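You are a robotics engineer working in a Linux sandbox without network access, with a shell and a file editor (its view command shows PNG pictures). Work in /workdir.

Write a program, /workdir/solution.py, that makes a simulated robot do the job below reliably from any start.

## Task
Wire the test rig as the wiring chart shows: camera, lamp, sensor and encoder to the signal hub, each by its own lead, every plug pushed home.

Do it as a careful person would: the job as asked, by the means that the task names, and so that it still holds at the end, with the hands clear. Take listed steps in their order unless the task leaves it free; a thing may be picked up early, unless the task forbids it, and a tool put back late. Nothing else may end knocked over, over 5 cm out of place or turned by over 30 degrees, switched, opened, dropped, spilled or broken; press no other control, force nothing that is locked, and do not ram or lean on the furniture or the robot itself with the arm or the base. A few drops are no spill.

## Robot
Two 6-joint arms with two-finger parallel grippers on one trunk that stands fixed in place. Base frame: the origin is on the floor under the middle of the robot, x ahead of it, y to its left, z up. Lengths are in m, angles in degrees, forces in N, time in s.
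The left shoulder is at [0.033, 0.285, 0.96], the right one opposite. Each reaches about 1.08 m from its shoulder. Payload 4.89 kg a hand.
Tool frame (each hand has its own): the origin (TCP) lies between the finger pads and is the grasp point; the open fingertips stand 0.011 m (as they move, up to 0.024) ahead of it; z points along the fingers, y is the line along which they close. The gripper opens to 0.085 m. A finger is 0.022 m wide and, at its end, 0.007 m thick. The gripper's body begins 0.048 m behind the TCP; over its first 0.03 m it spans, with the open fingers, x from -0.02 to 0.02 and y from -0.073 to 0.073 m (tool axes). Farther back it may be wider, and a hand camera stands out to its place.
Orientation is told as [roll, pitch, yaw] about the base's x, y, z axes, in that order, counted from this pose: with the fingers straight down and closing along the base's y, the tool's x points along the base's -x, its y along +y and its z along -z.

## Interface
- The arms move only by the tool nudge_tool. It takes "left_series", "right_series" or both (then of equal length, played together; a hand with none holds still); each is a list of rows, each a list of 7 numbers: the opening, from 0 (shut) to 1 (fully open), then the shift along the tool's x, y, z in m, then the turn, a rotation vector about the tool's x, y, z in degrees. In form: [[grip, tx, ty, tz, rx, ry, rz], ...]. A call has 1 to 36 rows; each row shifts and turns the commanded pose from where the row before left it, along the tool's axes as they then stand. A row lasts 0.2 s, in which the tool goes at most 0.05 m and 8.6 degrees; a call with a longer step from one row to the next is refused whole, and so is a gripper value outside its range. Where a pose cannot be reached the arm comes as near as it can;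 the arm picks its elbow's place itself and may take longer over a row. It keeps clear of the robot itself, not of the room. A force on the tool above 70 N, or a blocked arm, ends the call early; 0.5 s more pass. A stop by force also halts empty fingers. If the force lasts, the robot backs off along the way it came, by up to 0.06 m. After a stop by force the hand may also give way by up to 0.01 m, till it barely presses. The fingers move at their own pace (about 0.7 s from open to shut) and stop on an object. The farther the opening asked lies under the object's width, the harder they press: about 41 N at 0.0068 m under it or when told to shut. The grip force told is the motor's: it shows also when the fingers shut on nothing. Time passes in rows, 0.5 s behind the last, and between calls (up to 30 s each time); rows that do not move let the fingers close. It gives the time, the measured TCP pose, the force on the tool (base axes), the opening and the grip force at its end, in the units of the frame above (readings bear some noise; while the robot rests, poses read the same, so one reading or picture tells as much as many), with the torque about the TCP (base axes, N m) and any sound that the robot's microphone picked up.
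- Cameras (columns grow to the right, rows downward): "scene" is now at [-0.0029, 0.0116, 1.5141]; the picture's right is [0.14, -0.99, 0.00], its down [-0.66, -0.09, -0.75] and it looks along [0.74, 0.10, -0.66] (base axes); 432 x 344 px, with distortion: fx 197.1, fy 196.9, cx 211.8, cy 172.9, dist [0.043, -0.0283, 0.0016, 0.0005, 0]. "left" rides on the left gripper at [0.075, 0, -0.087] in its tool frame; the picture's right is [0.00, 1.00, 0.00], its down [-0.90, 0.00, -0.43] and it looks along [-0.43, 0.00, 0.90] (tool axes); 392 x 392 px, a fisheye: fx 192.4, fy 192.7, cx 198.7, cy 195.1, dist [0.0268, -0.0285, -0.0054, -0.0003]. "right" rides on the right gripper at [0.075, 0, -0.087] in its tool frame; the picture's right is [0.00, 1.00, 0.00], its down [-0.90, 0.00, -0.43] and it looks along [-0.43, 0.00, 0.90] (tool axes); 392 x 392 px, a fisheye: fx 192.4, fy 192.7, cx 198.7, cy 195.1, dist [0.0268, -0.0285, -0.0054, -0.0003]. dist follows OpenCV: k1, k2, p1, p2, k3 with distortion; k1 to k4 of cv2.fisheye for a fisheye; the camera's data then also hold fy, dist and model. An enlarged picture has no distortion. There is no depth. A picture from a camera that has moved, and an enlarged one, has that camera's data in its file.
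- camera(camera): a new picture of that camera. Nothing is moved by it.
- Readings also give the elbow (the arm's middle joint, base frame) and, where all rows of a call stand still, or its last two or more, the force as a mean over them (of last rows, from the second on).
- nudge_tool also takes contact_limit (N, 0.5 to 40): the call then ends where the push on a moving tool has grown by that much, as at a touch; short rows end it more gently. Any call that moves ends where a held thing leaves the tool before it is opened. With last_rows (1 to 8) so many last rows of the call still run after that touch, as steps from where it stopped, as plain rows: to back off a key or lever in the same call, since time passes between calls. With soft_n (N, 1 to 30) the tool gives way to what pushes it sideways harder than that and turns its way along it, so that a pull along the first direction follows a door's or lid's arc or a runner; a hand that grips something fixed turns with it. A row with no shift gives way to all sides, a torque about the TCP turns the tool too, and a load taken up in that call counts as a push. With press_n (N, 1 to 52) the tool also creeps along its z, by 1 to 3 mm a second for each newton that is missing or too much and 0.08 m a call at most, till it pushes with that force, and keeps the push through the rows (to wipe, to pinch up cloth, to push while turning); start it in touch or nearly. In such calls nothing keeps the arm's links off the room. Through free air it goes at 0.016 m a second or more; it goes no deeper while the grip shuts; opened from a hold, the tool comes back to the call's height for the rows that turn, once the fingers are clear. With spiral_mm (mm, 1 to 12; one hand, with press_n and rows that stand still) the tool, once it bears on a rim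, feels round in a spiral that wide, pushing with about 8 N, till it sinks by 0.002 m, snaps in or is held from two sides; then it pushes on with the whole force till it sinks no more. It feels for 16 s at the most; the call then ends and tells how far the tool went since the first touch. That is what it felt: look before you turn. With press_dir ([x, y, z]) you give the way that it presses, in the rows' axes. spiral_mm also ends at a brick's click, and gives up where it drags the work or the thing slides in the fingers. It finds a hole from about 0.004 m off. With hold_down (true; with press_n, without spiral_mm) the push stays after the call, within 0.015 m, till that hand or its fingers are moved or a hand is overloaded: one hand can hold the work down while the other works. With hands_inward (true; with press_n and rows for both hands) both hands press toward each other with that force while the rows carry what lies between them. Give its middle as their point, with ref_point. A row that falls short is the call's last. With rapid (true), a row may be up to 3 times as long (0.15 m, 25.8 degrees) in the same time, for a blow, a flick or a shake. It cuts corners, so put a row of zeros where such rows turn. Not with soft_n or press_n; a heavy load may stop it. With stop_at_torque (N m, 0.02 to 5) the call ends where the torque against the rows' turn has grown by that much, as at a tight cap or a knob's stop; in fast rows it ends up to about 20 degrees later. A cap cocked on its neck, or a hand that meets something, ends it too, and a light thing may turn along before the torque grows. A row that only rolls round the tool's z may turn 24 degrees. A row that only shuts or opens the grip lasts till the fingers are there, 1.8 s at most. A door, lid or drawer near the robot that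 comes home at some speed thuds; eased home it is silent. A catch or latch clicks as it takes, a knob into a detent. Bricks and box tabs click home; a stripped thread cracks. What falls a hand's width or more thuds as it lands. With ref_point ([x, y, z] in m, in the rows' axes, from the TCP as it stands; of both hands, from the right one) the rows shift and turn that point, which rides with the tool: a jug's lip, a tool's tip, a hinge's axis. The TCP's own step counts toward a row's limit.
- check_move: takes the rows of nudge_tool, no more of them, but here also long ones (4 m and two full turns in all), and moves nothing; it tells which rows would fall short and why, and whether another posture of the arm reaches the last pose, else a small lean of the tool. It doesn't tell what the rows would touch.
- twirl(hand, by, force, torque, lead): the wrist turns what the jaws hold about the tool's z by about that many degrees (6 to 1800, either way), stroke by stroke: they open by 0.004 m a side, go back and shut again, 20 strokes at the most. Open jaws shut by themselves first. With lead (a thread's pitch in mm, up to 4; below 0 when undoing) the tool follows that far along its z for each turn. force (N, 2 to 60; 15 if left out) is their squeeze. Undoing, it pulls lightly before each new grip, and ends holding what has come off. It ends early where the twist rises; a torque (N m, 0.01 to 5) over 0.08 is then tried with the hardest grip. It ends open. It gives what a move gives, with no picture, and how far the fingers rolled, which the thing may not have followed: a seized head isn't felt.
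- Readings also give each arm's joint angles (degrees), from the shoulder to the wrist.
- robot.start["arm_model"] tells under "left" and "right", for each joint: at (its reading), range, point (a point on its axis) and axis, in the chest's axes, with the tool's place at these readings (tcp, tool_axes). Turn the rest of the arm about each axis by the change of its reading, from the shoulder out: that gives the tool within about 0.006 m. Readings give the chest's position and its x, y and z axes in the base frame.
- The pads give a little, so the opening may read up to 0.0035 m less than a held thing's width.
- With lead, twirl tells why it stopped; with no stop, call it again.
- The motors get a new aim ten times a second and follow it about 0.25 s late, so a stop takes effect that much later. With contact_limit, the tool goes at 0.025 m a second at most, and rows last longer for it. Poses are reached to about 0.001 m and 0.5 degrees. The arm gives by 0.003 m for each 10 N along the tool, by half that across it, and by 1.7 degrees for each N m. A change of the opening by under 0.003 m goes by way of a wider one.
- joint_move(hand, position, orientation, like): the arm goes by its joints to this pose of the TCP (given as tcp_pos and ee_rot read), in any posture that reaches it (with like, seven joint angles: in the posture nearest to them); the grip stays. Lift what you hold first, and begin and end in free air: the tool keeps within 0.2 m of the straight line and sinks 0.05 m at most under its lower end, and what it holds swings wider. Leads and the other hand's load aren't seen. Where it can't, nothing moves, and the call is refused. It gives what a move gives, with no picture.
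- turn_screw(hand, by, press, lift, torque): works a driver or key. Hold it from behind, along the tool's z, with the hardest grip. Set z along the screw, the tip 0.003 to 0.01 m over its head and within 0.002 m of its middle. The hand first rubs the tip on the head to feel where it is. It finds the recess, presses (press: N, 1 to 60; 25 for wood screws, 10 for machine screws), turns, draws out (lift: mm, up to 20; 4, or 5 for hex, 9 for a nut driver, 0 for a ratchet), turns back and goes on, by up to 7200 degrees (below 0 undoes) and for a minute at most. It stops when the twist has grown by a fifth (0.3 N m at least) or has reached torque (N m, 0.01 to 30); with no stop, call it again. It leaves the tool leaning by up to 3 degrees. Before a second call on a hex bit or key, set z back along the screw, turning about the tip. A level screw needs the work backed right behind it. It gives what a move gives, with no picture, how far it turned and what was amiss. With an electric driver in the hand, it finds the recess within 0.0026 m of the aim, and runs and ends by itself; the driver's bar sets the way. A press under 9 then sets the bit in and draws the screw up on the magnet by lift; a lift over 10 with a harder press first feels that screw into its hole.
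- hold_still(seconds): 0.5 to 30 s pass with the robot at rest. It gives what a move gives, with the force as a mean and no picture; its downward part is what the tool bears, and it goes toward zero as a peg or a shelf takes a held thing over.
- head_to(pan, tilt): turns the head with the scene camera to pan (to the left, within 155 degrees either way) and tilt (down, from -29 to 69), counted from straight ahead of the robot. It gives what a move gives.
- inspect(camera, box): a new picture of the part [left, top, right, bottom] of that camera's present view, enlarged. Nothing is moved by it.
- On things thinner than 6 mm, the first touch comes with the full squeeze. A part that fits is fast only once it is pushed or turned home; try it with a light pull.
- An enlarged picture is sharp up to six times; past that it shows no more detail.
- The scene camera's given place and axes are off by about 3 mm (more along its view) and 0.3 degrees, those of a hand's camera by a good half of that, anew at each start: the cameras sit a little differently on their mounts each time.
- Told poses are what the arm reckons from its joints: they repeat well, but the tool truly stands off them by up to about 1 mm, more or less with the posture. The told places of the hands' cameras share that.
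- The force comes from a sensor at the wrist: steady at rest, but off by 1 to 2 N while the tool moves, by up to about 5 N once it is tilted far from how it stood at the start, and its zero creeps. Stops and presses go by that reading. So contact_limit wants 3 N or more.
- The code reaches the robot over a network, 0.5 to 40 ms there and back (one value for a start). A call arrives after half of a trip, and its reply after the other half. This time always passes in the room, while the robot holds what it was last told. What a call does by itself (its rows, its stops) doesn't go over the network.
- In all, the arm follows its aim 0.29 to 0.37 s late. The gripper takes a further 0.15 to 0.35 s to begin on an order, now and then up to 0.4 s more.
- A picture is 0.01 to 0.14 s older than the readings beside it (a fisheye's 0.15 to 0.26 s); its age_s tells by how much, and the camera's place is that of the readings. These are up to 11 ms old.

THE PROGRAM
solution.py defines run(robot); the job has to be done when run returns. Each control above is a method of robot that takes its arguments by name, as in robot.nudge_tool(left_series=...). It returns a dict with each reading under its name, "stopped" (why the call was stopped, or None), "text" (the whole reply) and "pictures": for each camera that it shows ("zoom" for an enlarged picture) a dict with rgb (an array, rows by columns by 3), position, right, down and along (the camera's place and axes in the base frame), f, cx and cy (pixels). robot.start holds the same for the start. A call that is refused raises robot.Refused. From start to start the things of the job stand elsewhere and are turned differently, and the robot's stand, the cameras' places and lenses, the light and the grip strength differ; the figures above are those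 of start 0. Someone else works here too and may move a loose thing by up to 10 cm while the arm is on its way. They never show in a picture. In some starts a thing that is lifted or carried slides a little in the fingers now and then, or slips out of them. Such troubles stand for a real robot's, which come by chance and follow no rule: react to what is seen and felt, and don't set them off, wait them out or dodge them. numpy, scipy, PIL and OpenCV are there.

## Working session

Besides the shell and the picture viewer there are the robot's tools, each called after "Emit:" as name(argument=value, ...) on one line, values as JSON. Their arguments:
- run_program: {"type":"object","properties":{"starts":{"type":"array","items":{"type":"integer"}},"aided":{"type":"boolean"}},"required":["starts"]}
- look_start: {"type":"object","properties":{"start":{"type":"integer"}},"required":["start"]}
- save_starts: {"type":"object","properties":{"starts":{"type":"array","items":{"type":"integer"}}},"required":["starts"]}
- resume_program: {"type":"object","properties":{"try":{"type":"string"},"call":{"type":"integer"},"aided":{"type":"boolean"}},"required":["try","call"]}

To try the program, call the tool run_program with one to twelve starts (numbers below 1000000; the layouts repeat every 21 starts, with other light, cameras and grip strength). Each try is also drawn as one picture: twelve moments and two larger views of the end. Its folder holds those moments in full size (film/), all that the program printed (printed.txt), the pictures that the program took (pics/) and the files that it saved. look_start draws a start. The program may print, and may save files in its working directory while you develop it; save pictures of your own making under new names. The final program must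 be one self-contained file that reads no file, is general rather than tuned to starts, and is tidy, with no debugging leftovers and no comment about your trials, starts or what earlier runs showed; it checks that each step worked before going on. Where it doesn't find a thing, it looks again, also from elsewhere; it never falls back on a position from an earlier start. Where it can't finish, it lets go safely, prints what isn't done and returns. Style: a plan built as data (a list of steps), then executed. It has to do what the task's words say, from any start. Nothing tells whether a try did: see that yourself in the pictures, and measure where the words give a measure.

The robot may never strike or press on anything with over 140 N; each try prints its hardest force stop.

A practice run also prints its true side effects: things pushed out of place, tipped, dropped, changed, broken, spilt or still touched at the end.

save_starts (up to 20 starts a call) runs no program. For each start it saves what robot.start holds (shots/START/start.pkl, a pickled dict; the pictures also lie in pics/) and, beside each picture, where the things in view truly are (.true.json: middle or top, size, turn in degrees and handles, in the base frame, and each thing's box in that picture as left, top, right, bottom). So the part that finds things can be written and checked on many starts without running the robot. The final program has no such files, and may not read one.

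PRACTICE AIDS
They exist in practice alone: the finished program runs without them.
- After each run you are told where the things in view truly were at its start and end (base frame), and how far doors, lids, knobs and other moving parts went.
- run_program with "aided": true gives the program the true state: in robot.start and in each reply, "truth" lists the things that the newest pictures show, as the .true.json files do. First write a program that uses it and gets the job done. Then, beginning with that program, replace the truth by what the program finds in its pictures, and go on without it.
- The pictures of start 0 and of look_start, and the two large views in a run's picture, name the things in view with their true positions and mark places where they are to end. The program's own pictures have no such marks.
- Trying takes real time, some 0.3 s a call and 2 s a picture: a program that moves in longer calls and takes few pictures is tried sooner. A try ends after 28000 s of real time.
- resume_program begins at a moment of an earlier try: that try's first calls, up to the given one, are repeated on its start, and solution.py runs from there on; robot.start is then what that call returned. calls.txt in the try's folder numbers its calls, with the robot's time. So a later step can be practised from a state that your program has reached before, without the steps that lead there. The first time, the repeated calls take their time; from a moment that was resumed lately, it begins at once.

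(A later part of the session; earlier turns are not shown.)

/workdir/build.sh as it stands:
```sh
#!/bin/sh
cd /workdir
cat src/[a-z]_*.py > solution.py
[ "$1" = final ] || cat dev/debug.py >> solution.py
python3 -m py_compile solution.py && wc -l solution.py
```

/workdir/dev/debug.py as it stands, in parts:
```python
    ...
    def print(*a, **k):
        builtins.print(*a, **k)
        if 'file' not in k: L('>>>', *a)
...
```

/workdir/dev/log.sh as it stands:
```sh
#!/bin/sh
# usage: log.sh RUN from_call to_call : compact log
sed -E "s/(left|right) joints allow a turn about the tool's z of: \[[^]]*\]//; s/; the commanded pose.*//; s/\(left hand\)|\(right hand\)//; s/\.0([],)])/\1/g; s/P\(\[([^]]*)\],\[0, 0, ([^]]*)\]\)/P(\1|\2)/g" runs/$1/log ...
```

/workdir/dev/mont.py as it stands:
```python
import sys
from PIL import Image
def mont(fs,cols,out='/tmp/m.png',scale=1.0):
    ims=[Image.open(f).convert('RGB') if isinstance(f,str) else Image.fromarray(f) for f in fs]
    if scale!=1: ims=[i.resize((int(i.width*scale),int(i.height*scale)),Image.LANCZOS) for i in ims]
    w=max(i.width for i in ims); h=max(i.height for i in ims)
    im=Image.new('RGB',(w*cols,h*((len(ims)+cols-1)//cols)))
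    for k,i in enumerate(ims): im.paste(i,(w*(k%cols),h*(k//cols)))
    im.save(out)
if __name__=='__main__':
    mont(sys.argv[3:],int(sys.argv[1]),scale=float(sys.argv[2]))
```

Emit:
run_program(starts=[924,926,927,928,931,933,935,936,938,939,941,942], aided=false)

```text
start 924: the program ran to its end; ended at 575 s after 324 calls; force stops 0; side effects: none; picture: runs/040_start924/film.png
truly, at the start (base frame, m): blue lead middle [0.682, -0.098, 0.743]; blue plug middle [0.728, 0.022, 0.747], turned 170.0 degrees; blue plug middle [0.68, 0.031, 0.747], turned 170.0 degrees; yellow lead middle [0.745, -0.258, 0.743]; yellow plug middle [0.789, -0.137, 0.747], turned 171.0 degrees; yellow plug middle [0.742, -0.129, 0.747], turned 171.0 degrees; green lead middle [0.778, 0.22, 0.743]; green plug middle [0.75, 0.095, 0.747], turned -2.0 degrees; green plug middle [0.798, 0.093, 0.747], turned -2.0 degrees; red lead middle [0.665, 0.292, 0.743]; red plug middle [0.648, 0.164, 0.747], turned 3.0 degrees; red plug middle [0.696, 0.167, 0.747], turned 3.0 degrees
truly, at the end (base frame, m): blue lead middle [0.69, 0.185, 0.754]; blue plug middle [0.809, 0.09, 0.77], turned 90.0 degrees; blue plug middle [0.809, 0.274, 0.77], turned 90.0 degrees; yellow lead middle [0.69, 0.088, 0.754]; yellow plug middle [0.809, -0.01, 0.77], turned 90.0 degrees; yellow plug middle [0.809, 0.185, 0.77], turned 90.0 degrees; green lead middle [0.691, -0.058, 0.754]; green plug middle [0.809, -0.155, 0.77], turned 90.0 degrees; green plug middle [0.809, 0.04, 0.77], turned 90.0 degrees; red lead middle [0.689, -0.153, 0.754]; red plug middle [0.808, -0.245, 0.77], turned 90.0 degrees; red plug middle [0.809, -0.06, 0.77], turned 90.0 degrees; wash bowl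 middle [0.7, 0.62, 0.938], turned 180.0 degrees
all leads are connected as the chart shows

start 926: the program ran to its end; ended at 598 s after 334 calls; force stops 0; side effects: none; picture: runs/040_start926/film.png
truly, at the start (base frame, m): blue lead middle [0.71, -0.076, 0.743]; blue plug middle [0.769, 0.038, 0.747], turned 163.0 degrees; blue plug middle [0.723, 0.052, 0.747], turned 163.0 degrees; yellow lead middle [0.823, -0.186, 0.743]; yellow plug middle [0.829, -0.056, 0.747], turned -167.0 degrees; yellow plug middle [0.782, -0.066, 0.747], turned -167.0 degrees; green lead middle [0.765, 0.306, 0.745]; green plug middle [0.777, 0.175, 0.747], turned 17.0 degrees; green plug middle [0.826, 0.196, 0.747], turned 13.0 degrees; red lead middle [0.744, 0.354, 0.744]; red plug middle [0.683, 0.239, 0.747], turned -15.0 degrees; red plug middle [0.731, 0.227, 0.747], turned -18.0 degrees; wash bowl middle [0.75, 0.67, 0.938], turned 180.0 degrees
truly, at the end (base frame, m): blue lead middle [0.74, 0.234, 0.754]; blue plug middle [0.859, 0.14, 0.77], turned 90.0 degrees; blue plug middle [0.859, 0.325, 0.771], turned 89.0 degrees; yellow lead middle [0.741, 0.139, 0.754]; yellow plug middle [0.859, 0.04, 0.77], turned 90.0 degrees; yellow plug middle [0.859, 0.235, 0.77], turned 90.0 degrees; green lead middle [0.74, -0.006, 0.754]; green plug middle [0.859, -0.105, 0.77], turned 90.0 degrees; green plug middle [0.859, 0.09, 0.77], turned 90.0 degrees; red lead middle [0.739, -0.102, 0.756]; red plug middle [0.859, -0.01, 0.77], turned -119.0 degrees; red plug middle [0.859, -0.195, 0.77], turned -90.0 degrees; wash bowl middle [0.75, 0.67, 0.938], turned 180.0 degrees
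setback: the red plug is not where it was seen
all leads are connected as the chart shows

start 927: the program ran to its end; ended at 510 s after 289 calls; force stops 0; side effects: none; picture: runs/040_start927/film.png
truly, at the start (base frame, m): blue lead middle [0.715, -0.139, 0.743]; blue plug middle [0.723, -0.007, 0.747], turned -150.0 degrees; blue plug middle [0.681, -0.031, 0.747], turned -150.0 degrees; yellow lead middle [0.764, -0.285, 0.743]; yellow plug middle [0.791, -0.159, 0.747], turned 179.0 degrees; yellow plug middle [0.743, -0.158, 0.747], turned 179.0 degrees; green lead middle [0.689, 0.199, 0.743]; green plug middle [0.725, 0.082, 0.747], turned 35.0 degrees; green plug middle [0.773, 0.095, 0.747], turned 27.0 degrees; red lead middle [0.606, 0.236, 0.742]; red plug middle [0.669, 0.125, 0.747], turned 40.0 degrees; red plug middle [0.706, 0.155, 0.747], turned 38.0 degrees
truly, at the end (base frame, m): blue lead middle [0.699, 0.211, 0.752]; blue plug middle [0.809, 0.09, 0.77], turned 89.0 degrees; blue plug middle [0.809, 0.274, 0.77], turned 91.0 degrees; yellow lead middle [0.691, 0.087, 0.754]; yellow plug middle [0.809, -0.011, 0.77], turned 91.0 degrees; yellow plug middle [0.809, 0.185, 0.77], turned 90.0 degrees; green lead middle [0.691, -0.055, 0.753]; green plug middle [0.809, -0.155, 0.77], turned 90.0 degrees; green plug middle [0.809, 0.04, 0.77], turned 90.0 degrees; red lead middle [0.689, -0.15, 0.754]; red plug middle [0.809, -0.245, 0.77], turned 90.0 degrees; red plug middle [0.808, -0.06, 0.771], turned 90.0 degrees; wash bowl middle [0.7, 0.62, 0.938], turned 180.0 degrees
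all leads are connected as the chart shows

start 928: the program ran to its end; ended at 648 s after 357 calls; force stops 0; side effects: none; picture: runs/040_start928/film.png
truly, at the start (base frame, m): blue lead middle [0.619, -0.181, 0.743]; blue plug middle [0.681, -0.068, 0.747], turned 162.0 degrees; blue plug middle [0.635, -0.053, 0.747], turned 162.0 degrees; yellow lead middle [0.703, -0.226, 0.743]; yellow plug middle [0.776, -0.12, 0.747], turned 156.0 degrees; yellow plug middle [0.733, -0.101, 0.747], turned 156.0 degrees; green lead middle [0.724, 0.152, 0.743]; green plug middle [0.677, 0.03, 0.747], turned -2.0 degrees; green plug middle [0.725, 0.028, 0.747], turned -2.0 degrees; red lead middle [0.612, 0.254, 0.743]; red plug middle [0.633, 0.127, 0.747], turned 20.0 degrees; red plug middle [0.678, 0.144, 0.747], turned 20.0 degrees; wash bowl middle [0.7, 0.62, 0.938], turned 180.0 degrees
truly, at the end (base frame, m): blue lead middle [0.69, 0.184, 0.754]; blue plug middle [0.809, 0.09, 0.77], turned 90.0 degrees; blue plug middle [0.809, 0.275, 0.77], turned 90.0 degrees; yellow lead middle [0.69, 0.088, 0.754]; yellow plug middle [0.809, -0.01, 0.77], turned 90.0 degrees; yellow plug middle [0.809, 0.185, 0.77], turned 90.0 degrees; green lead middle [0.692, -0.045, 0.754]; green plug middle [0.809, -0.155, 0.77], turned 89.0 degrees; green plug middle [0.809, 0.039, 0.77], turned 90.0 degrees; red lead middle [0.689, -0.148, 0.754]; red plug middle [0.809, -0.245, 0.77], turned 90.0 degrees; red plug middle [0.809, -0.06, 0.77], turned 90.0 degrees; wash bowl middle [0.7, 0.62, 0.938], turned 180.0 degrees
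all leads are connected as the chart shows

start 931: the program ran to its end; ended at 568 s after 315 calls; force stops 0; side effects: none; picture: runs/040_start931/film.png
truly, at the start (base frame, m): blue lead middle [0.67, -0.04, 0.743]; blue plug middle [0.725, 0.077, 0.747], turned 166.0 degrees; blue plug middle [0.678, 0.089, 0.747], turned 166.0 degrees; yellow lead middle [0.736, -0.169, 0.743]; yellow plug middle [0.789, -0.052, 0.747], turned 166.0 degrees; yellow plug middle [0.743, -0.04, 0.747], turned 166.0 degrees; green lead middle [0.741, 0.291, 0.743]; green plug middle [0.738, 0.162, 0.747], turned 9.0 degrees; green plug middle [0.785, 0.17, 0.747], turned 9.0 degrees; red lead middle [0.632, 0.324, 0.743]; red plug middle [0.648, 0.197, 0.747], turned 18.0 degrees; red plug middle [0.694, 0.212, 0.747], turned 18.0 degrees; wash bowl middle [0.7, 0.67, 0.938], turned 180.0 degrees
truly, at the end (base frame, m): blue lead middle [0.69, 0.234, 0.754]; blue plug middle [0.809, 0.14, 0.77], turned 90.0 degrees; blue plug middle [0.809, 0.325, 0.771], turned 90.0 degrees; yellow lead middle [0.69, 0.137, 0.754]; yellow plug middle [0.809, 0.04, 0.77], turned 90.0 degrees; yellow plug middle [0.809, 0.235, 0.77], turned 90.0 degrees; green lead middle [0.69, -0.003, 0.758]; green plug middle [0.809, -0.105, 0.77], turned 108.0 degrees; green plug middle [0.809, 0.09, 0.771], turned 90.0 degrees; red lead middle [0.689, -0.102, 0.755]; red plug middle [0.809, -0.195, 0.77], turned 90.0 degrees; red plug middle [0.809, -0.01, 0.77], turned 90.0 degrees; wash bowl middle [0.7, 0.67, 0.938], turned 180.0 degrees
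all leads are connected as the chart shows

start 933: the program ran to its end; ended at 520 s after 289 calls; force stops 0; side effects: none; picture: runs/040_start933/film.png
truly, at the start (base frame, m): blue lead middle [0.676, -0.124, 0.743]; blue plug middle [0.673, 0.005, 0.747], turned -167.0 degrees; blue plug middle [0.625, -0.005, 0.747], turned -167.0 degrees; yellow lead middle [0.738, -0.237, 0.744]; yellow plug middle [0.771, -0.111, 0.747], turned 176.0 degrees; yellow plug middle [0.714, -0.11, 0.75], turned 176.0 degrees; green lead middle [0.765, 0.208, 0.744]; green plug middle [0.736, 0.087, 0.747], turned -11.0 degrees; green plug middle [0.783, 0.078, 0.747], turned -11.0 degrees; red lead middle [0.744, 0.291, 0.743]; red plug middle [0.666, 0.188, 0.747], turned -27.0 degrees; red plug middle [0.709, 0.167, 0.747], turned -27.0 degrees
truly, at the end (base frame, m): blue lead middle [0.689, 0.182, 0.754]; blue plug middle [0.809, 0.09, 0.77], turned 90.0 degrees; blue plug middle [0.809, 0.274, 0.771], turned 91.0 degrees; yellow lead middle [0.691, 0.086, 0.754]; yellow plug middle [0.809, -0.01, 0.77], turned 90.0 degrees; yellow plug middle [0.809, 0.185, 0.77], turned 90.0 degrees; green lead middle [0.691, -0.067, 0.754]; green plug middle [0.809, -0.155, 0.77], turned 90.0 degrees; green plug middle [0.809, 0.04, 0.77], turned 90.0 degrees; red lead middle [0.692, -0.161, 0.754]; red plug middle [0.808, -0.245, 0.769], turned 90.0 degrees; red plug middle [0.809, -0.06, 0.77], turned 90.0 degrees; wash bowl middle [0.7, 0.62, 0.938], turned 180.0 degrees
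all leads are connected as the chart shows

start 935: the program ran to its end; ended at 584 s after 320 calls; force stops 0; side effects: none; picture: runs/040_start935/film.png
truly, at the start (base frame, m): blue lead middle [0.711, -0.115, 0.744]; blue plug middle [0.701, 0.014, 0.747], turned -164.0 degrees; blue plug middle [0.655, 0.0, 0.747], turned -164.0 degrees; yellow lead middle [0.757, -0.185, 0.743]; yellow plug middle [0.784, -0.059, 0.747], turned 179.0 degrees; yellow plug middle [0.736, -0.058, 0.747], turned 179.0 degrees; green lead middle [0.749, 0.263, 0.743]; green plug middle [0.745, 0.135, 0.747], turned 9.0 degrees; green plug middle [0.793, 0.142, 0.747], turned 9.0 degrees; red lead middle [0.651, 0.298, 0.743]; red plug middle [0.622, 0.173, 0.747], turned -2.0 degrees; red plug middle [0.67, 0.171, 0.747], turned -2.0 degrees; wash bowl middle [0.7, 0.62, 0.938], turned 180.0 degrees
truly, at the end (base frame, m): blue lead middle [0.692, 0.167, 0.758]; blue plug middle [0.809, 0.09, 0.77], turned 90.0 degrees; blue plug middle [0.809, 0.275, 0.77], turned 91.0 degrees; yellow lead middle [0.69, 0.089, 0.756]; yellow plug middle [0.809, -0.01, 0.77], turned 90.0 degrees; yellow plug middle [0.809, 0.185, 0.77], turned 90.0 degrees; green lead middle [0.691, -0.064, 0.76]; green plug middle [0.809, 0.04, 0.77], turned 90.0 degrees; green plug middle [0.809, -0.155, 0.77], turned -90.0 degrees; red lead middle [0.689, -0.151, 0.754]; red plug middle [0.809, -0.245, 0.77], turned 90.0 degrees; red plug middle [0.809, -0.06, 0.77], turned 90.0 degrees; wash bowl middle [0.7, 0.62, 0.938], turned 180.0 degrees
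all leads are connected as the chart shows

start 936: the program ran to its end; ended at 599 s after 329 calls; force stops 0; side effects: none; picture: runs/040_start936/film.png
truly, at the start (base frame, m): blue lead middle [0.733, -0.142, 0.743]; blue plug middle [0.749, -0.012, 0.747], turned -171.0 degrees; blue plug middle [0.702, -0.02, 0.747], turned -171.0 degrees; yellow lead middle [0.822, -0.209, 0.743]; yellow plug middle [0.816, -0.08, 0.747], turned -166.0 degrees; yellow plug middle [0.769, -0.091, 0.747], turned -166.0 degrees; green lead middle [0.829, 0.161, 0.744]; green plug middle [0.763, 0.058, 0.747], turned -33.0 degrees; green plug middle [0.803, 0.032, 0.747], turned -33.0 degrees; red lead middle [0.785, 0.242, 0.743]; red plug middle [0.687, 0.158, 0.747], turned -38.0 degrees; red plug middle [0.725, 0.128, 0.747], turned -38.0 degrees; wash bowl middle [0.75, 0.67, 0.938], turned 180.0 degrees
truly, at the end (base frame, m): blue lead middle [0.74, 0.239, 0.755]; blue plug middle [0.859, 0.14, 0.77], turned 90.0 degrees; blue plug middle [0.859, 0.324, 0.771], turned 90.0 degrees; yellow lead middle [0.749, 0.154, 0.768]; yellow plug middle [0.858, 0.041, 0.77], turned 87.0 degrees; yellow plug middle [0.859, 0.235, 0.77], turned 51.0 degrees; green lead middle [0.742, -0.02, 0.758]; green plug middle [0.859, -0.105, 0.77], turned 90.0 degrees; green plug middle [0.859, 0.09, 0.77], turned 90.0 degrees; red lead middle [0.739, -0.099, 0.755]; red plug middle [0.859, -0.195, 0.77], turned 90.0 degrees; red plug middle [0.859, -0.01, 0.77], turned 90.0 degrees; wash bowl middle [0.75, 0.67, 0.938], turned 180.0 degrees
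all leads are connected as the chart shows

start 938: the program ran to its end; ended at 521 s after 289 calls; force stops 0; side effects: none; picture: runs/040_start938/film.png
truly, at the start (base frame, m): blue lead middle [0.683, -0.192, 0.743]; blue plug middle [0.686, -0.063, 0.747], turned -171.0 degrees; blue plug middle [0.639, -0.071, 0.747], turned -171.0 degrees; yellow lead middle [0.76, -0.139, 0.743]; yellow plug middle [0.728, -0.014, 0.747], turned -176.0 degrees; green lead middle [0.703, 0.277, 0.743]; green plug middle [0.732, 0.152, 0.747], turned 24.0 degrees; green plug middle [0.776, 0.171, 0.747], turned 24.0 degrees; red lead middle [0.714, 0.188, 0.748]; red plug middle [0.637, 0.087, 0.747], turned -26.0 degrees; red plug middle [0.681, 0.066, 0.747], turned -26.0 degrees
truly, at the end (base frame, m): blue lead middle [0.689, 0.181, 0.754]; blue plug middle [0.809, 0.09, 0.77], turned 90.0 degrees; blue plug middle [0.809, 0.275, 0.77], turned 90.0 degrees; yellow lead middle [0.69, 0.086, 0.754]; yellow plug middle [0.809, -0.01, 0.77], turned 90.0 degrees; yellow plug middle [0.809, 0.185, 0.77], turned 90.0 degrees; green lead middle [0.69, -0.057, 0.754]; green plug middle [0.809, -0.155, 0.77], turned 89.0 degrees; green plug middle [0.809, 0.04, 0.77], turned 90.0 degrees; red lead middle [0.69, -0.147, 0.757]; red plug middle [0.809, -0.245, 0.77], turned 90.0 degrees; red plug middle [0.809, -0.06, 0.77], turned 90.0 degrees; wash bowl middle [0.7, 0.62, 0.938], turned 180.0 degrees
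all leads are connected as the chart shows

start 939: the program ran to its end; ended at 583 s after 326 calls; force stops 0; side effects: none; picture: runs/040_start939/film.png
truly, at the start (base frame, m): blue lead middle [0.623, -0.104, 0.743]; blue plug middle [0.708, -0.007, 0.747], turned 149.0 degrees; blue plug middle [0.666, 0.017, 0.747], turned 149.0 degrees; yellow lead middle [0.708, -0.224, 0.743]; yellow plug middle [0.755, -0.104, 0.747], turned 170.0 degrees; yellow plug middle [0.708, -0.095, 0.747], turned 170.0 degrees; green lead middle [0.754, 0.243, 0.745]; green plug middle [0.745, 0.116, 0.747], turned 7.0 degrees; green plug middle [0.795, 0.118, 0.747], turned 7.0 degrees; red lead middle [0.715, 0.258, 0.743]; red plug middle [0.633, 0.16, 0.747], turned -29.0 degrees; red plug middle [0.676, 0.136, 0.747], turned -25.0 degrees; wash bowl middle [0.7, 0.62, 0.938], turned 180.0 degrees
truly, at the end (base frame, m): blue lead middle [0.69, 0.178, 0.753]; blue plug middle [0.809, 0.09, 0.77], turned 90.0 degrees; blue plug middle [0.809, 0.275, 0.77], turned 90.0 degrees; yellow lead middle [0.691, 0.086, 0.752]; yellow plug middle [0.809, -0.01, 0.77], turned 90.0 degrees; yellow plug middle [0.809, 0.185, 0.77], turned 90.0 degrees; green lead middle [0.708, -0.082, 0.757]; green plug middle [0.808, -0.154, 0.77], turned -12.0 degrees; green plug middle [0.809, 0.04, 0.77], turned -106.0 degrees; red lead middle [0.69, -0.142, 0.756]; red plug middle [0.809, -0.245, 0.77], turned 90.0 degrees; red plug middle [0.809, -0.06, 0.77], turned 90.0 degrees; wash bowl middle [0.7, 0.62, 0.938], turned 180.0 degrees
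all leads are connected as the chart shows

start 941: the program ran to its end; ended at 533 s after 304 calls; force stops 0; side effects: none; picture: runs/040_start941/film.png
truly, at the start (base frame, m): blue lead middle [0.751, -0.074, 0.743]; blue plug middle [0.767, 0.055, 0.747], turned -171.0 degrees; blue plug middle [0.72, 0.048, 0.747], turned -171.0 degrees; yellow lead middle [0.839, -0.166, 0.743]; yellow plug middle [0.84, -0.034, 0.747], turned -159.0 degrees; yellow plug middle [0.795, -0.051, 0.747], turned -159.0 degrees; green lead middle [0.81, 0.273, 0.745]; green plug middle [0.793, 0.151, 0.748], turned 6.0 degrees; green plug middle [0.839, 0.143, 0.747], turned 4.0 degrees; red lead middle [0.78, 0.272, 0.743]; red plug middle [0.704, 0.169, 0.747], turned -26.0 degrees; red plug middle [0.746, 0.148, 0.747], turned -21.0 degrees
truly, at the end (base frame, m): blue lead middle [0.744, 0.256, 0.763]; blue plug middle [0.858, 0.141, 0.77], turned 87.0 degrees; blue plug middle [0.859, 0.325, 0.77], turned 90.0 degrees; yellow lead middle [0.74, 0.139, 0.756]; yellow plug middle [0.859, 0.04, 0.77], turned 90.0 degrees; yellow plug middle [0.859, 0.234, 0.77], turned 91.0 degrees; green lead middle [0.745, -0.024, 0.755]; green plug middle [0.859, -0.105, 0.77], turned 90.0 degrees; green plug middle [0.859, 0.09, 0.77], turned 90.0 degrees; red lead middle [0.739, -0.098, 0.753]; red plug middle [0.859, -0.195, 0.77], turned 90.0 degrees; red plug middle [0.859, -0.01, 0.77], turned 90.0 degrees; wash bowl middle [0.75, 0.67, 0.938], turned 180.0 degrees
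all leads are connected as the chart shows

start 942: the program ran to its end; ended at 571 s after 317 calls; force stops 0; side effects: none; picture: runs/040_start942/film.png
truly, at the start (base frame, m): blue lead middle [0.608, -0.266, 0.743]; blue plug middle [0.679, -0.158, 0.747], turned 158.0 degrees; blue plug middle [0.634, -0.14, 0.747], turned 158.0 degrees; yellow lead middle [0.725, -0.355, 0.743]; yellow plug middle [0.773, -0.236, 0.747], turned 169.0 degrees; yellow plug middle [0.726, -0.227, 0.747], turned 169.0 degrees; green lead middle [0.711, 0.109, 0.743]; green plug middle [0.744, -0.019, 0.747], turned 34.0 degrees; green plug middle [0.784, 0.008, 0.747], turned 34.0 degrees; red lead middle [0.613, 0.165, 0.743]; red plug middle [0.651, 0.042, 0.747], turned 28.0 degrees; red plug middle [0.694, 0.065, 0.747], turned 28.0 degrees; wash bowl middle [0.7, 0.52, 0.938], turned 180.0 degrees
truly, at the end (base frame, m): blue lead middle [0.69, 0.086, 0.754]; blue plug middle [0.809, -0.01, 0.77], turned 90.0 degrees; blue plug middle [0.808, 0.175, 0.771], turned 90.0 degrees; yellow lead middle [0.691, -0.012, 0.754]; yellow plug middle [0.809, -0.11, 0.77], turned 90.0 degrees; yellow plug middle [0.809, 0.085, 0.77], turned 90.0 degrees; green lead middle [0.692, -0.148, 0.754]; green plug middle [0.809, -0.255, 0.77], turned 90.0 degrees; green plug middle [0.809, -0.06, 0.77], turned 91.0 degrees; red lead middle [0.69, -0.248, 0.754]; red plug middle [0.809, -0.345, 0.77], turned 90.0 degrees; red plug middle [0.809, -0.16, 0.77], turned 90.0 degrees; wash bowl middle [0.7, 0.52, 0.938], turned 180.0 degrees
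all leads are connected as the chart shows
```

```bash
cd /workdir && for r in 926 928; do python3 dev/steps.sh 040_start$r | grep -v 'seat>' | tail -n +6; done; cat > dev/order.py <<'E'
import glob,re,sys
# order in which the leads were first completed, and count of thuds / pops
for d in sorted(glob.glob(f'/workdir/runs/{sys.argv[1]}_start*')):
    t=open(d+'/log.txt').read(); order=[]
    for c,ins in re.findall(r'(\w+) in \{([^}]*)\} loose',t):
        if ins.count(':')==2 and c not in order: order.append(c)
    print(d[-3:],''.join(c[0] for c in order),'thud' * t.count('thud'),t.count('pop'),end=' | ')
E
python3 dev/order.py 040; echo; python3 dev/order.py 03[578]; python3 dev/mont.py 2 0.8 $(for r in 936 939 926 941; do ls runs/040_start$r/map*.png | tail -n 1; done)
```

```text
#120 green cable l (-127,324|-2) c0.22 land(-109,-120)
#141 red plug l (-99,383|-4) c0.21 t10 !red plug is not where it was seen
#151 red plug l (-99,384|-4) c5.21 t10 land(-108,-279) plug>5
#171 green plug r (-149,-146|92) c0.09 land(-105,-204) plug>3
#192 green plug r (-141,-205|-52) c0.00 plug>6
#210 red plug r (-15,-75|0) c0.00 PULL [pop] land(-143,-351) plug>5
#232 red plug r (-159,-323|-44) c0.00 plug>7
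#106 green cable l (-75,221|-21) c0.17 land(-109,-75)
#127 green plug r (-132,-96|100) c0.00 land(-110,-166) plug>3
#148 green plug r (-98,-150|-28) c0.00 plug>6
#166 red cable l (-225,324|-14) c0.65 land(-121,-315)
#187 red cable r (-44,-77|-3) c0.03 land(-109,-360)
#208 red cable l (-199,-170|-118) c0.18 land(-109,-270)
#229 red plug l (-97,-257|-76) c0.00 land(-116,-189) plug>5
#250 red plug r (-112,-176|-20) c0.00 plug>7
924 bygr  0 | 926 bygr  1 | 927 bygr  0 | 928 bygr  0 | 931 bygr  0 | 933 bygr  0 | 935 bygr  1 | 936 bygr  1 | 938 bygr  0 | 939 bygr  0 | 941 bygr  0 | 942 bygr  0 | 
693 bygr  0 | 695 bygr  0 | 697 bygr  0 | 700 bygr  0 | 703 bygr  0 | 705 bygr  3 | 707 bygr  1 | 708 bygr  0 | 710 bygr  0 | 711 bygr  0 | 712 bygr  0 | 733 bygr  0 | 840 bygr  0 | 842 bygr  0 | 843 bygr thud 0 | 844 bygr  0 | 846 bygr  0 | 849 bygr  0 | 852 bygr  0 | 854 bygr  0 | 855 bygr  0 | 857 bygr  1 | 858 bygr  0 | 859 bygr  0 | 883 bygr  0 | 887 bygr  0 | 889 bygr  0 | 890 bygr  0 | 892 bygr  0 | 893 bygr  1 | 894 byrg  0 | 895 bygr  0 | 896 bygr  1 | 898 bygr  1 | 899 bygr  1 | 901 bygr  1 | 
```

View /tmp/m.png

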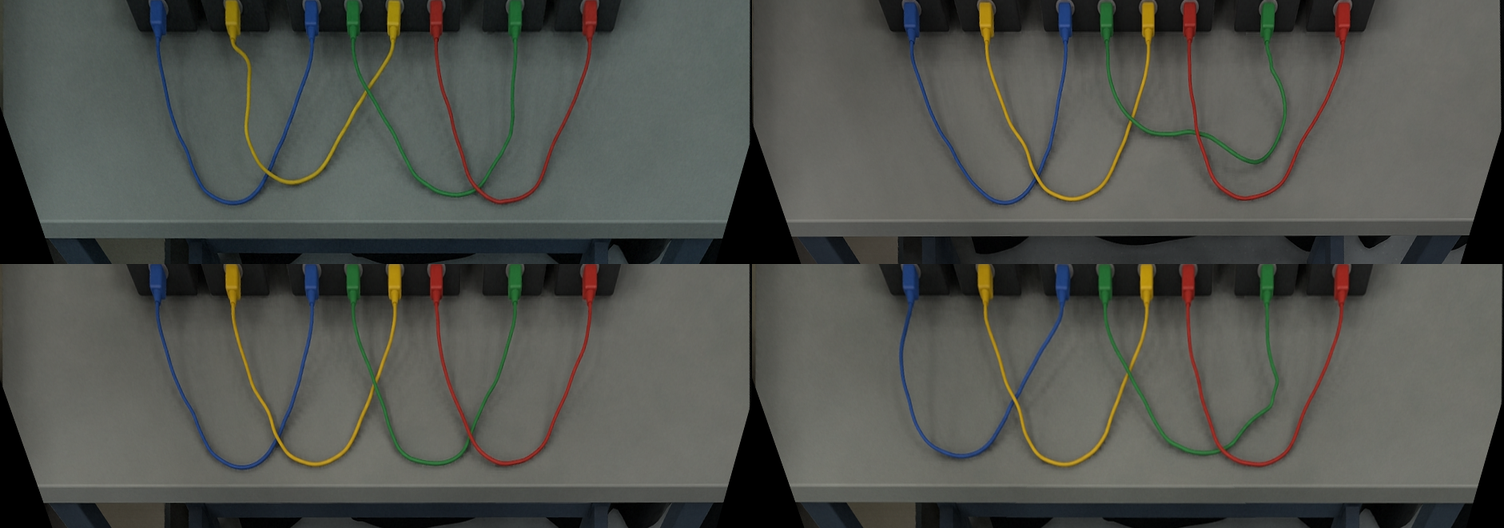

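```bash
cd /workdir && grep -B3 thud runs/037_start843/log.txt | cut -c1-220; python3 dev/mont.py 3 0.55 runs/040_start926/map120.png runs/040_start926/map141.png runs/040_start926/map151.png runs/040_start928/map166.png runs/040_start928/map187.png runs/040_start928/map208.png; dev/log.sh 040_start926 120 152 | cut -c1-210
```

```text
      #167 fit P([-82.4, -282.7, 7.6],[-0.4, 6.1, -92.8]) d=P([-1.2, -3.0, 0.1],[-0.4, 6.1, 7.2]) fill 1.00 cov 0.00 m 0.070
      #170 right S([-82.3, -273.7, 27.9],-92.8,20.1) F[0.1, 0.6, -0.3] gap 0.0148 
#170 t=315.8 lift_plug right red [S([-78.1, -275.2, 77.3],-100.0,20.0), S([-100.0, -350.0, 150.0],0.0,20.0), S([-100.0, -350.0, 300.0],2.3,35.0), S([-100.0, -350.0, 544.0],7.0,65.0)] 0.494
      #171 right S([-101.2, -351.0, 398.0],4.4,47.1) F[1.3, 0.0, -1.3] gap 0.0152 heard: thud 
#120 stock front -0.237
       green in {} loose [(-48, 130, -76), (-98, 109, -76)]
       red in {} loose [(-193, 173, -108), (-145, 162, -108)]
      option 4.67 left append
#120 t=212.6 grip_cable green Hold(c=0.22 left P(-127, 324.5, 2|-2) t=0)
#125 t=222.5 lift_cable left green [S([-94.1, 374.4, 73.1],-2,10), S([-90, 374.5, 319.8],-2,0)] 0.24626041519919536
#127 t=229.0 lay_cable left [S([-109, -52, 304.8],180,-0), S([-109, -72, 269.8],180,-0), S([-112.2, -177.9, 205.4],180,-8,6), S([-112, -268.8, 121.6],180,-7.5,7), S([-117, -339.8, 28.4],180,-21.3,21)]
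#130 t=243.5 keep_on_bench green move
#133 stock front -0.237
       yellow in {1: -0.1} loose []
       green in {} loose [(-149, -148, 100)]
       red in {} loose [(-101, 383, -4)]
#133 t=243.5 append [-109, -120, 7.5]
#141 stock front -0.237
       green in {} loose [(-83, -131, 92), (-149, -147, 92)]
       red in {} loose [(-100, 384, -4)]
      option 0.97 left plug_in
#141 t=256.1 grip_plug red Hold(c=0.21 left P(-99.6, 383.7, 7.5|-4) t=10)
      #143 fit P([-111.2, 377.1, 18.2],[-11.3, 1.3, -3.1]) d=P([-11.2, -7.4, 10.7],[-11.3, 1.3, 0.9]) fill 1.00 cov 0.00 m 0.091
>>> setback: the red plug is not where it was seen
#151 stock front -0.237
       green in {} loose [(-83, -131, 92), (-150, -147, 100)]
       red in {} loose [(-99, 384, -4)]
      option 5.96 left plug_in
      option 6.97 left append
#151 t=267.5 grip_plug red Hold(c=5.21 left P(-99.5, 384, 7.5|-4) t=10)
```

View /tmp/m.png

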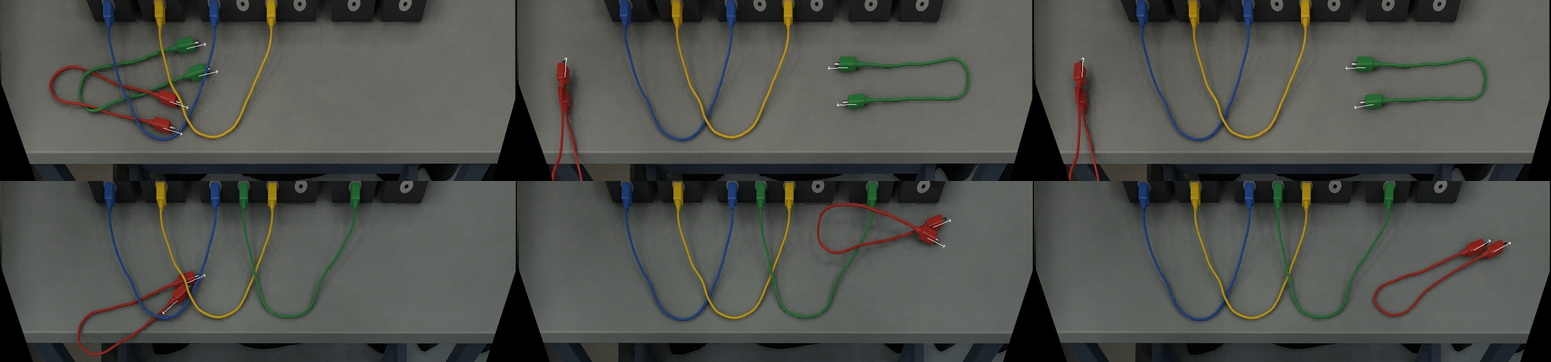

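```bash
cd /workdir && ./build.sh final && wc -l solution.py && python3 -c "import ast;ast.parse(open('solution.py').read())" && grep -n -i -E "debug|truth|open\(|imwrite|pickle|\.save\(|trial|earlier run" solution.py | head -20; sed -n 1,140p solution.py
```

```text
1633 solution.py
1633 solution.py
"""Wires a test rig as its chart shows.

The head camera finds the sockets, reads the chart and maps the leads. Each lead is then
connected by short plans (lists of steps) that are made from the newest map. It is lifted by
one plug till it hangs free, and laid down on the way to that plug's socket so that the other
plug comes to lie on a clear spot; from there that one goes to the second socket. A lead whose
plugs are both covered is first moved by its cable. The hand cameras guide every grip and push.
At the end, each plug that may have been tugged since it went in is pushed home once more.

Places are in the rig's frame: its origin lies on the bench under the middle of the row of
sockets, with x into their faces, y to the left and z up. Lengths are in m, angles in degrees.
"""
from collections import Counter, defaultdict, namedtuple
from functools import cached_property
from itertools import product

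import cv2
import numpy as np
from numpy.lib.stride_tricks import sliding_window_view
from scipy.optimize import least_squares, linear_sum_assignment
from scipy.spatial.transform import Rotation

HANDS = {"left": 1, "right": -1}
HUES = {"red": 0, "yellow": 48, "green": 135, "blue": 220}
LABELS = {colour: number for number, colour in enumerate(HUES, 1)}
AHEAD, LEFT, UP = np.eye(3)

# Sizes of the parts. A plug's frame lies in the middle of its body, x toward the pin.
PLUG_HALF = np.array([0.015, 0.0075, 0.0075])
PLUG_EDGE_RADIUS = 0.003
SLEEVE_END = -0.027
SLEEVE_RADII = (0.0031, 0.005)
PIN_LENGTH = 0.010
PLUG_LENGTH = PIN_LENGTH + PLUG_HALF[0] - SLEEVE_END
CABLE_RADIUS = 0.002
CABLE_LENGTH = 0.415
RING_RADIUS = 0.011
HOLE_RADIUS = 0.00325
PORT_PITCH = 0.050
SOCKET_HEIGHT = 0.030
BENCH_HALF_WIDTH = 0.46

# Blocks that the arms keep out of, as lowest and highest corner: the boxes, what stands on
# them, the chart, the table to the left of the bench, and what stands on that.
KEEP_OUT = np.array([[[0.0, -0.305, -1.0], [1.0, 0.305, 0.062]],
                     [[0.053, -0.305, -1.0], [1.0, 0.305, 0.15]],
                     [[0.18, -0.305, -1.0], [1.0, 0.305, 0.29]],
                     [[-0.33, 0.46, -1.0], [1.0, 1.0, 0.18]],
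                     [[-0.2, 0.52, -1.0], [1.0, 1.0, 0.45]]])


class Setback(Exception):
    """A step did not work; the scene has to be looked at again."""


def unit(vector):
    return vector / np.linalg.norm(vector, axis=-1, keepdims=True)


def distance(a, b):
    return np.linalg.norm(a - b, axis=-1)


def box_distance(beyond):
    """The signed distance to a box, from how far a point lies beyond it along each axis."""
    return np.linalg.norm(np.maximum(beyond, 0), axis=-1) + np.minimum(beyond.max(-1), 0)


def level(yaw):
    """The level direction that lies yaw degrees to the left of x."""
    return np.array([np.cos(np.radians(yaw)), np.sin(np.radians(yaw)), 0.0])


def heading(vector):
    return float(np.degrees(np.arctan2(vector[1], vector[0])))


def wrap(angle):
    return (angle + 180.0) % 360.0 - 180.0


def turned(roll=0.0, pitch=0.0, yaw=0.0):
    return Rotation.from_euler("xyz", [roll, pitch, yaw], degrees=True).as_matrix()


def at_height(point, height):
    return np.array([point[0], point[1], height])


def grid(corner, across, down, columns, rows):
    """Points of a flat raster, rows by columns by 3."""
    u, v = np.meshgrid(np.arange(columns), np.arange(rows))
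    return corner + u[..., None] * across + v[..., None] * down


def patch(xs, ys, height):
    """A level raster between two bounds in x and two in y, with a point to each mm."""
    columns, rows = (int(round(1000 * (high - low))) + 1 for low, high in (xs, ys))
    return grid(np.array([xs[0], ys[0], height]), 0.001 * AHEAD, 0.001 * LEFT, columns, rows)


class Pose(namedtuple("Pose", "at axes")):
    """A place and three axes (the columns of a matrix)."""

    def world(self, points):
        return np.asarray(points) @ self.axes.T + self.at

    def local(self, points):
        return (np.asarray(points) - self.at) @ self.axes

    def then(self, other):
        return Pose(self.world(other.at), self.axes @ other.axes)

    def inverse(self):
        return Pose(-self.at @ self.axes, self.axes.T)

    def shifted(self, by):
        return Pose(self.at + by, self.axes)

    @property
    def ahead(self):
        return self.axes[:, 0]

    @property
    def yaw(self):
        return heading(self.ahead)


BASE = Pose(np.zeros(3), np.eye(3))


# ---------------------------------------------------------------- pictures

class View:
    """A picture with the camera that took it, placed in a given frame and shifted there by a correction."""

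    def __init__(self, picture, frame=BASE, correction=0.0):
        self.rgb = np.asarray(picture["rgb"])
        axes = np.stack([picture[key] for key in ("right", "down", "along")], 1)
        self.pose = frame.inverse().then(Pose(np.array(picture["position"], float), axes)).shifted(correction)
```

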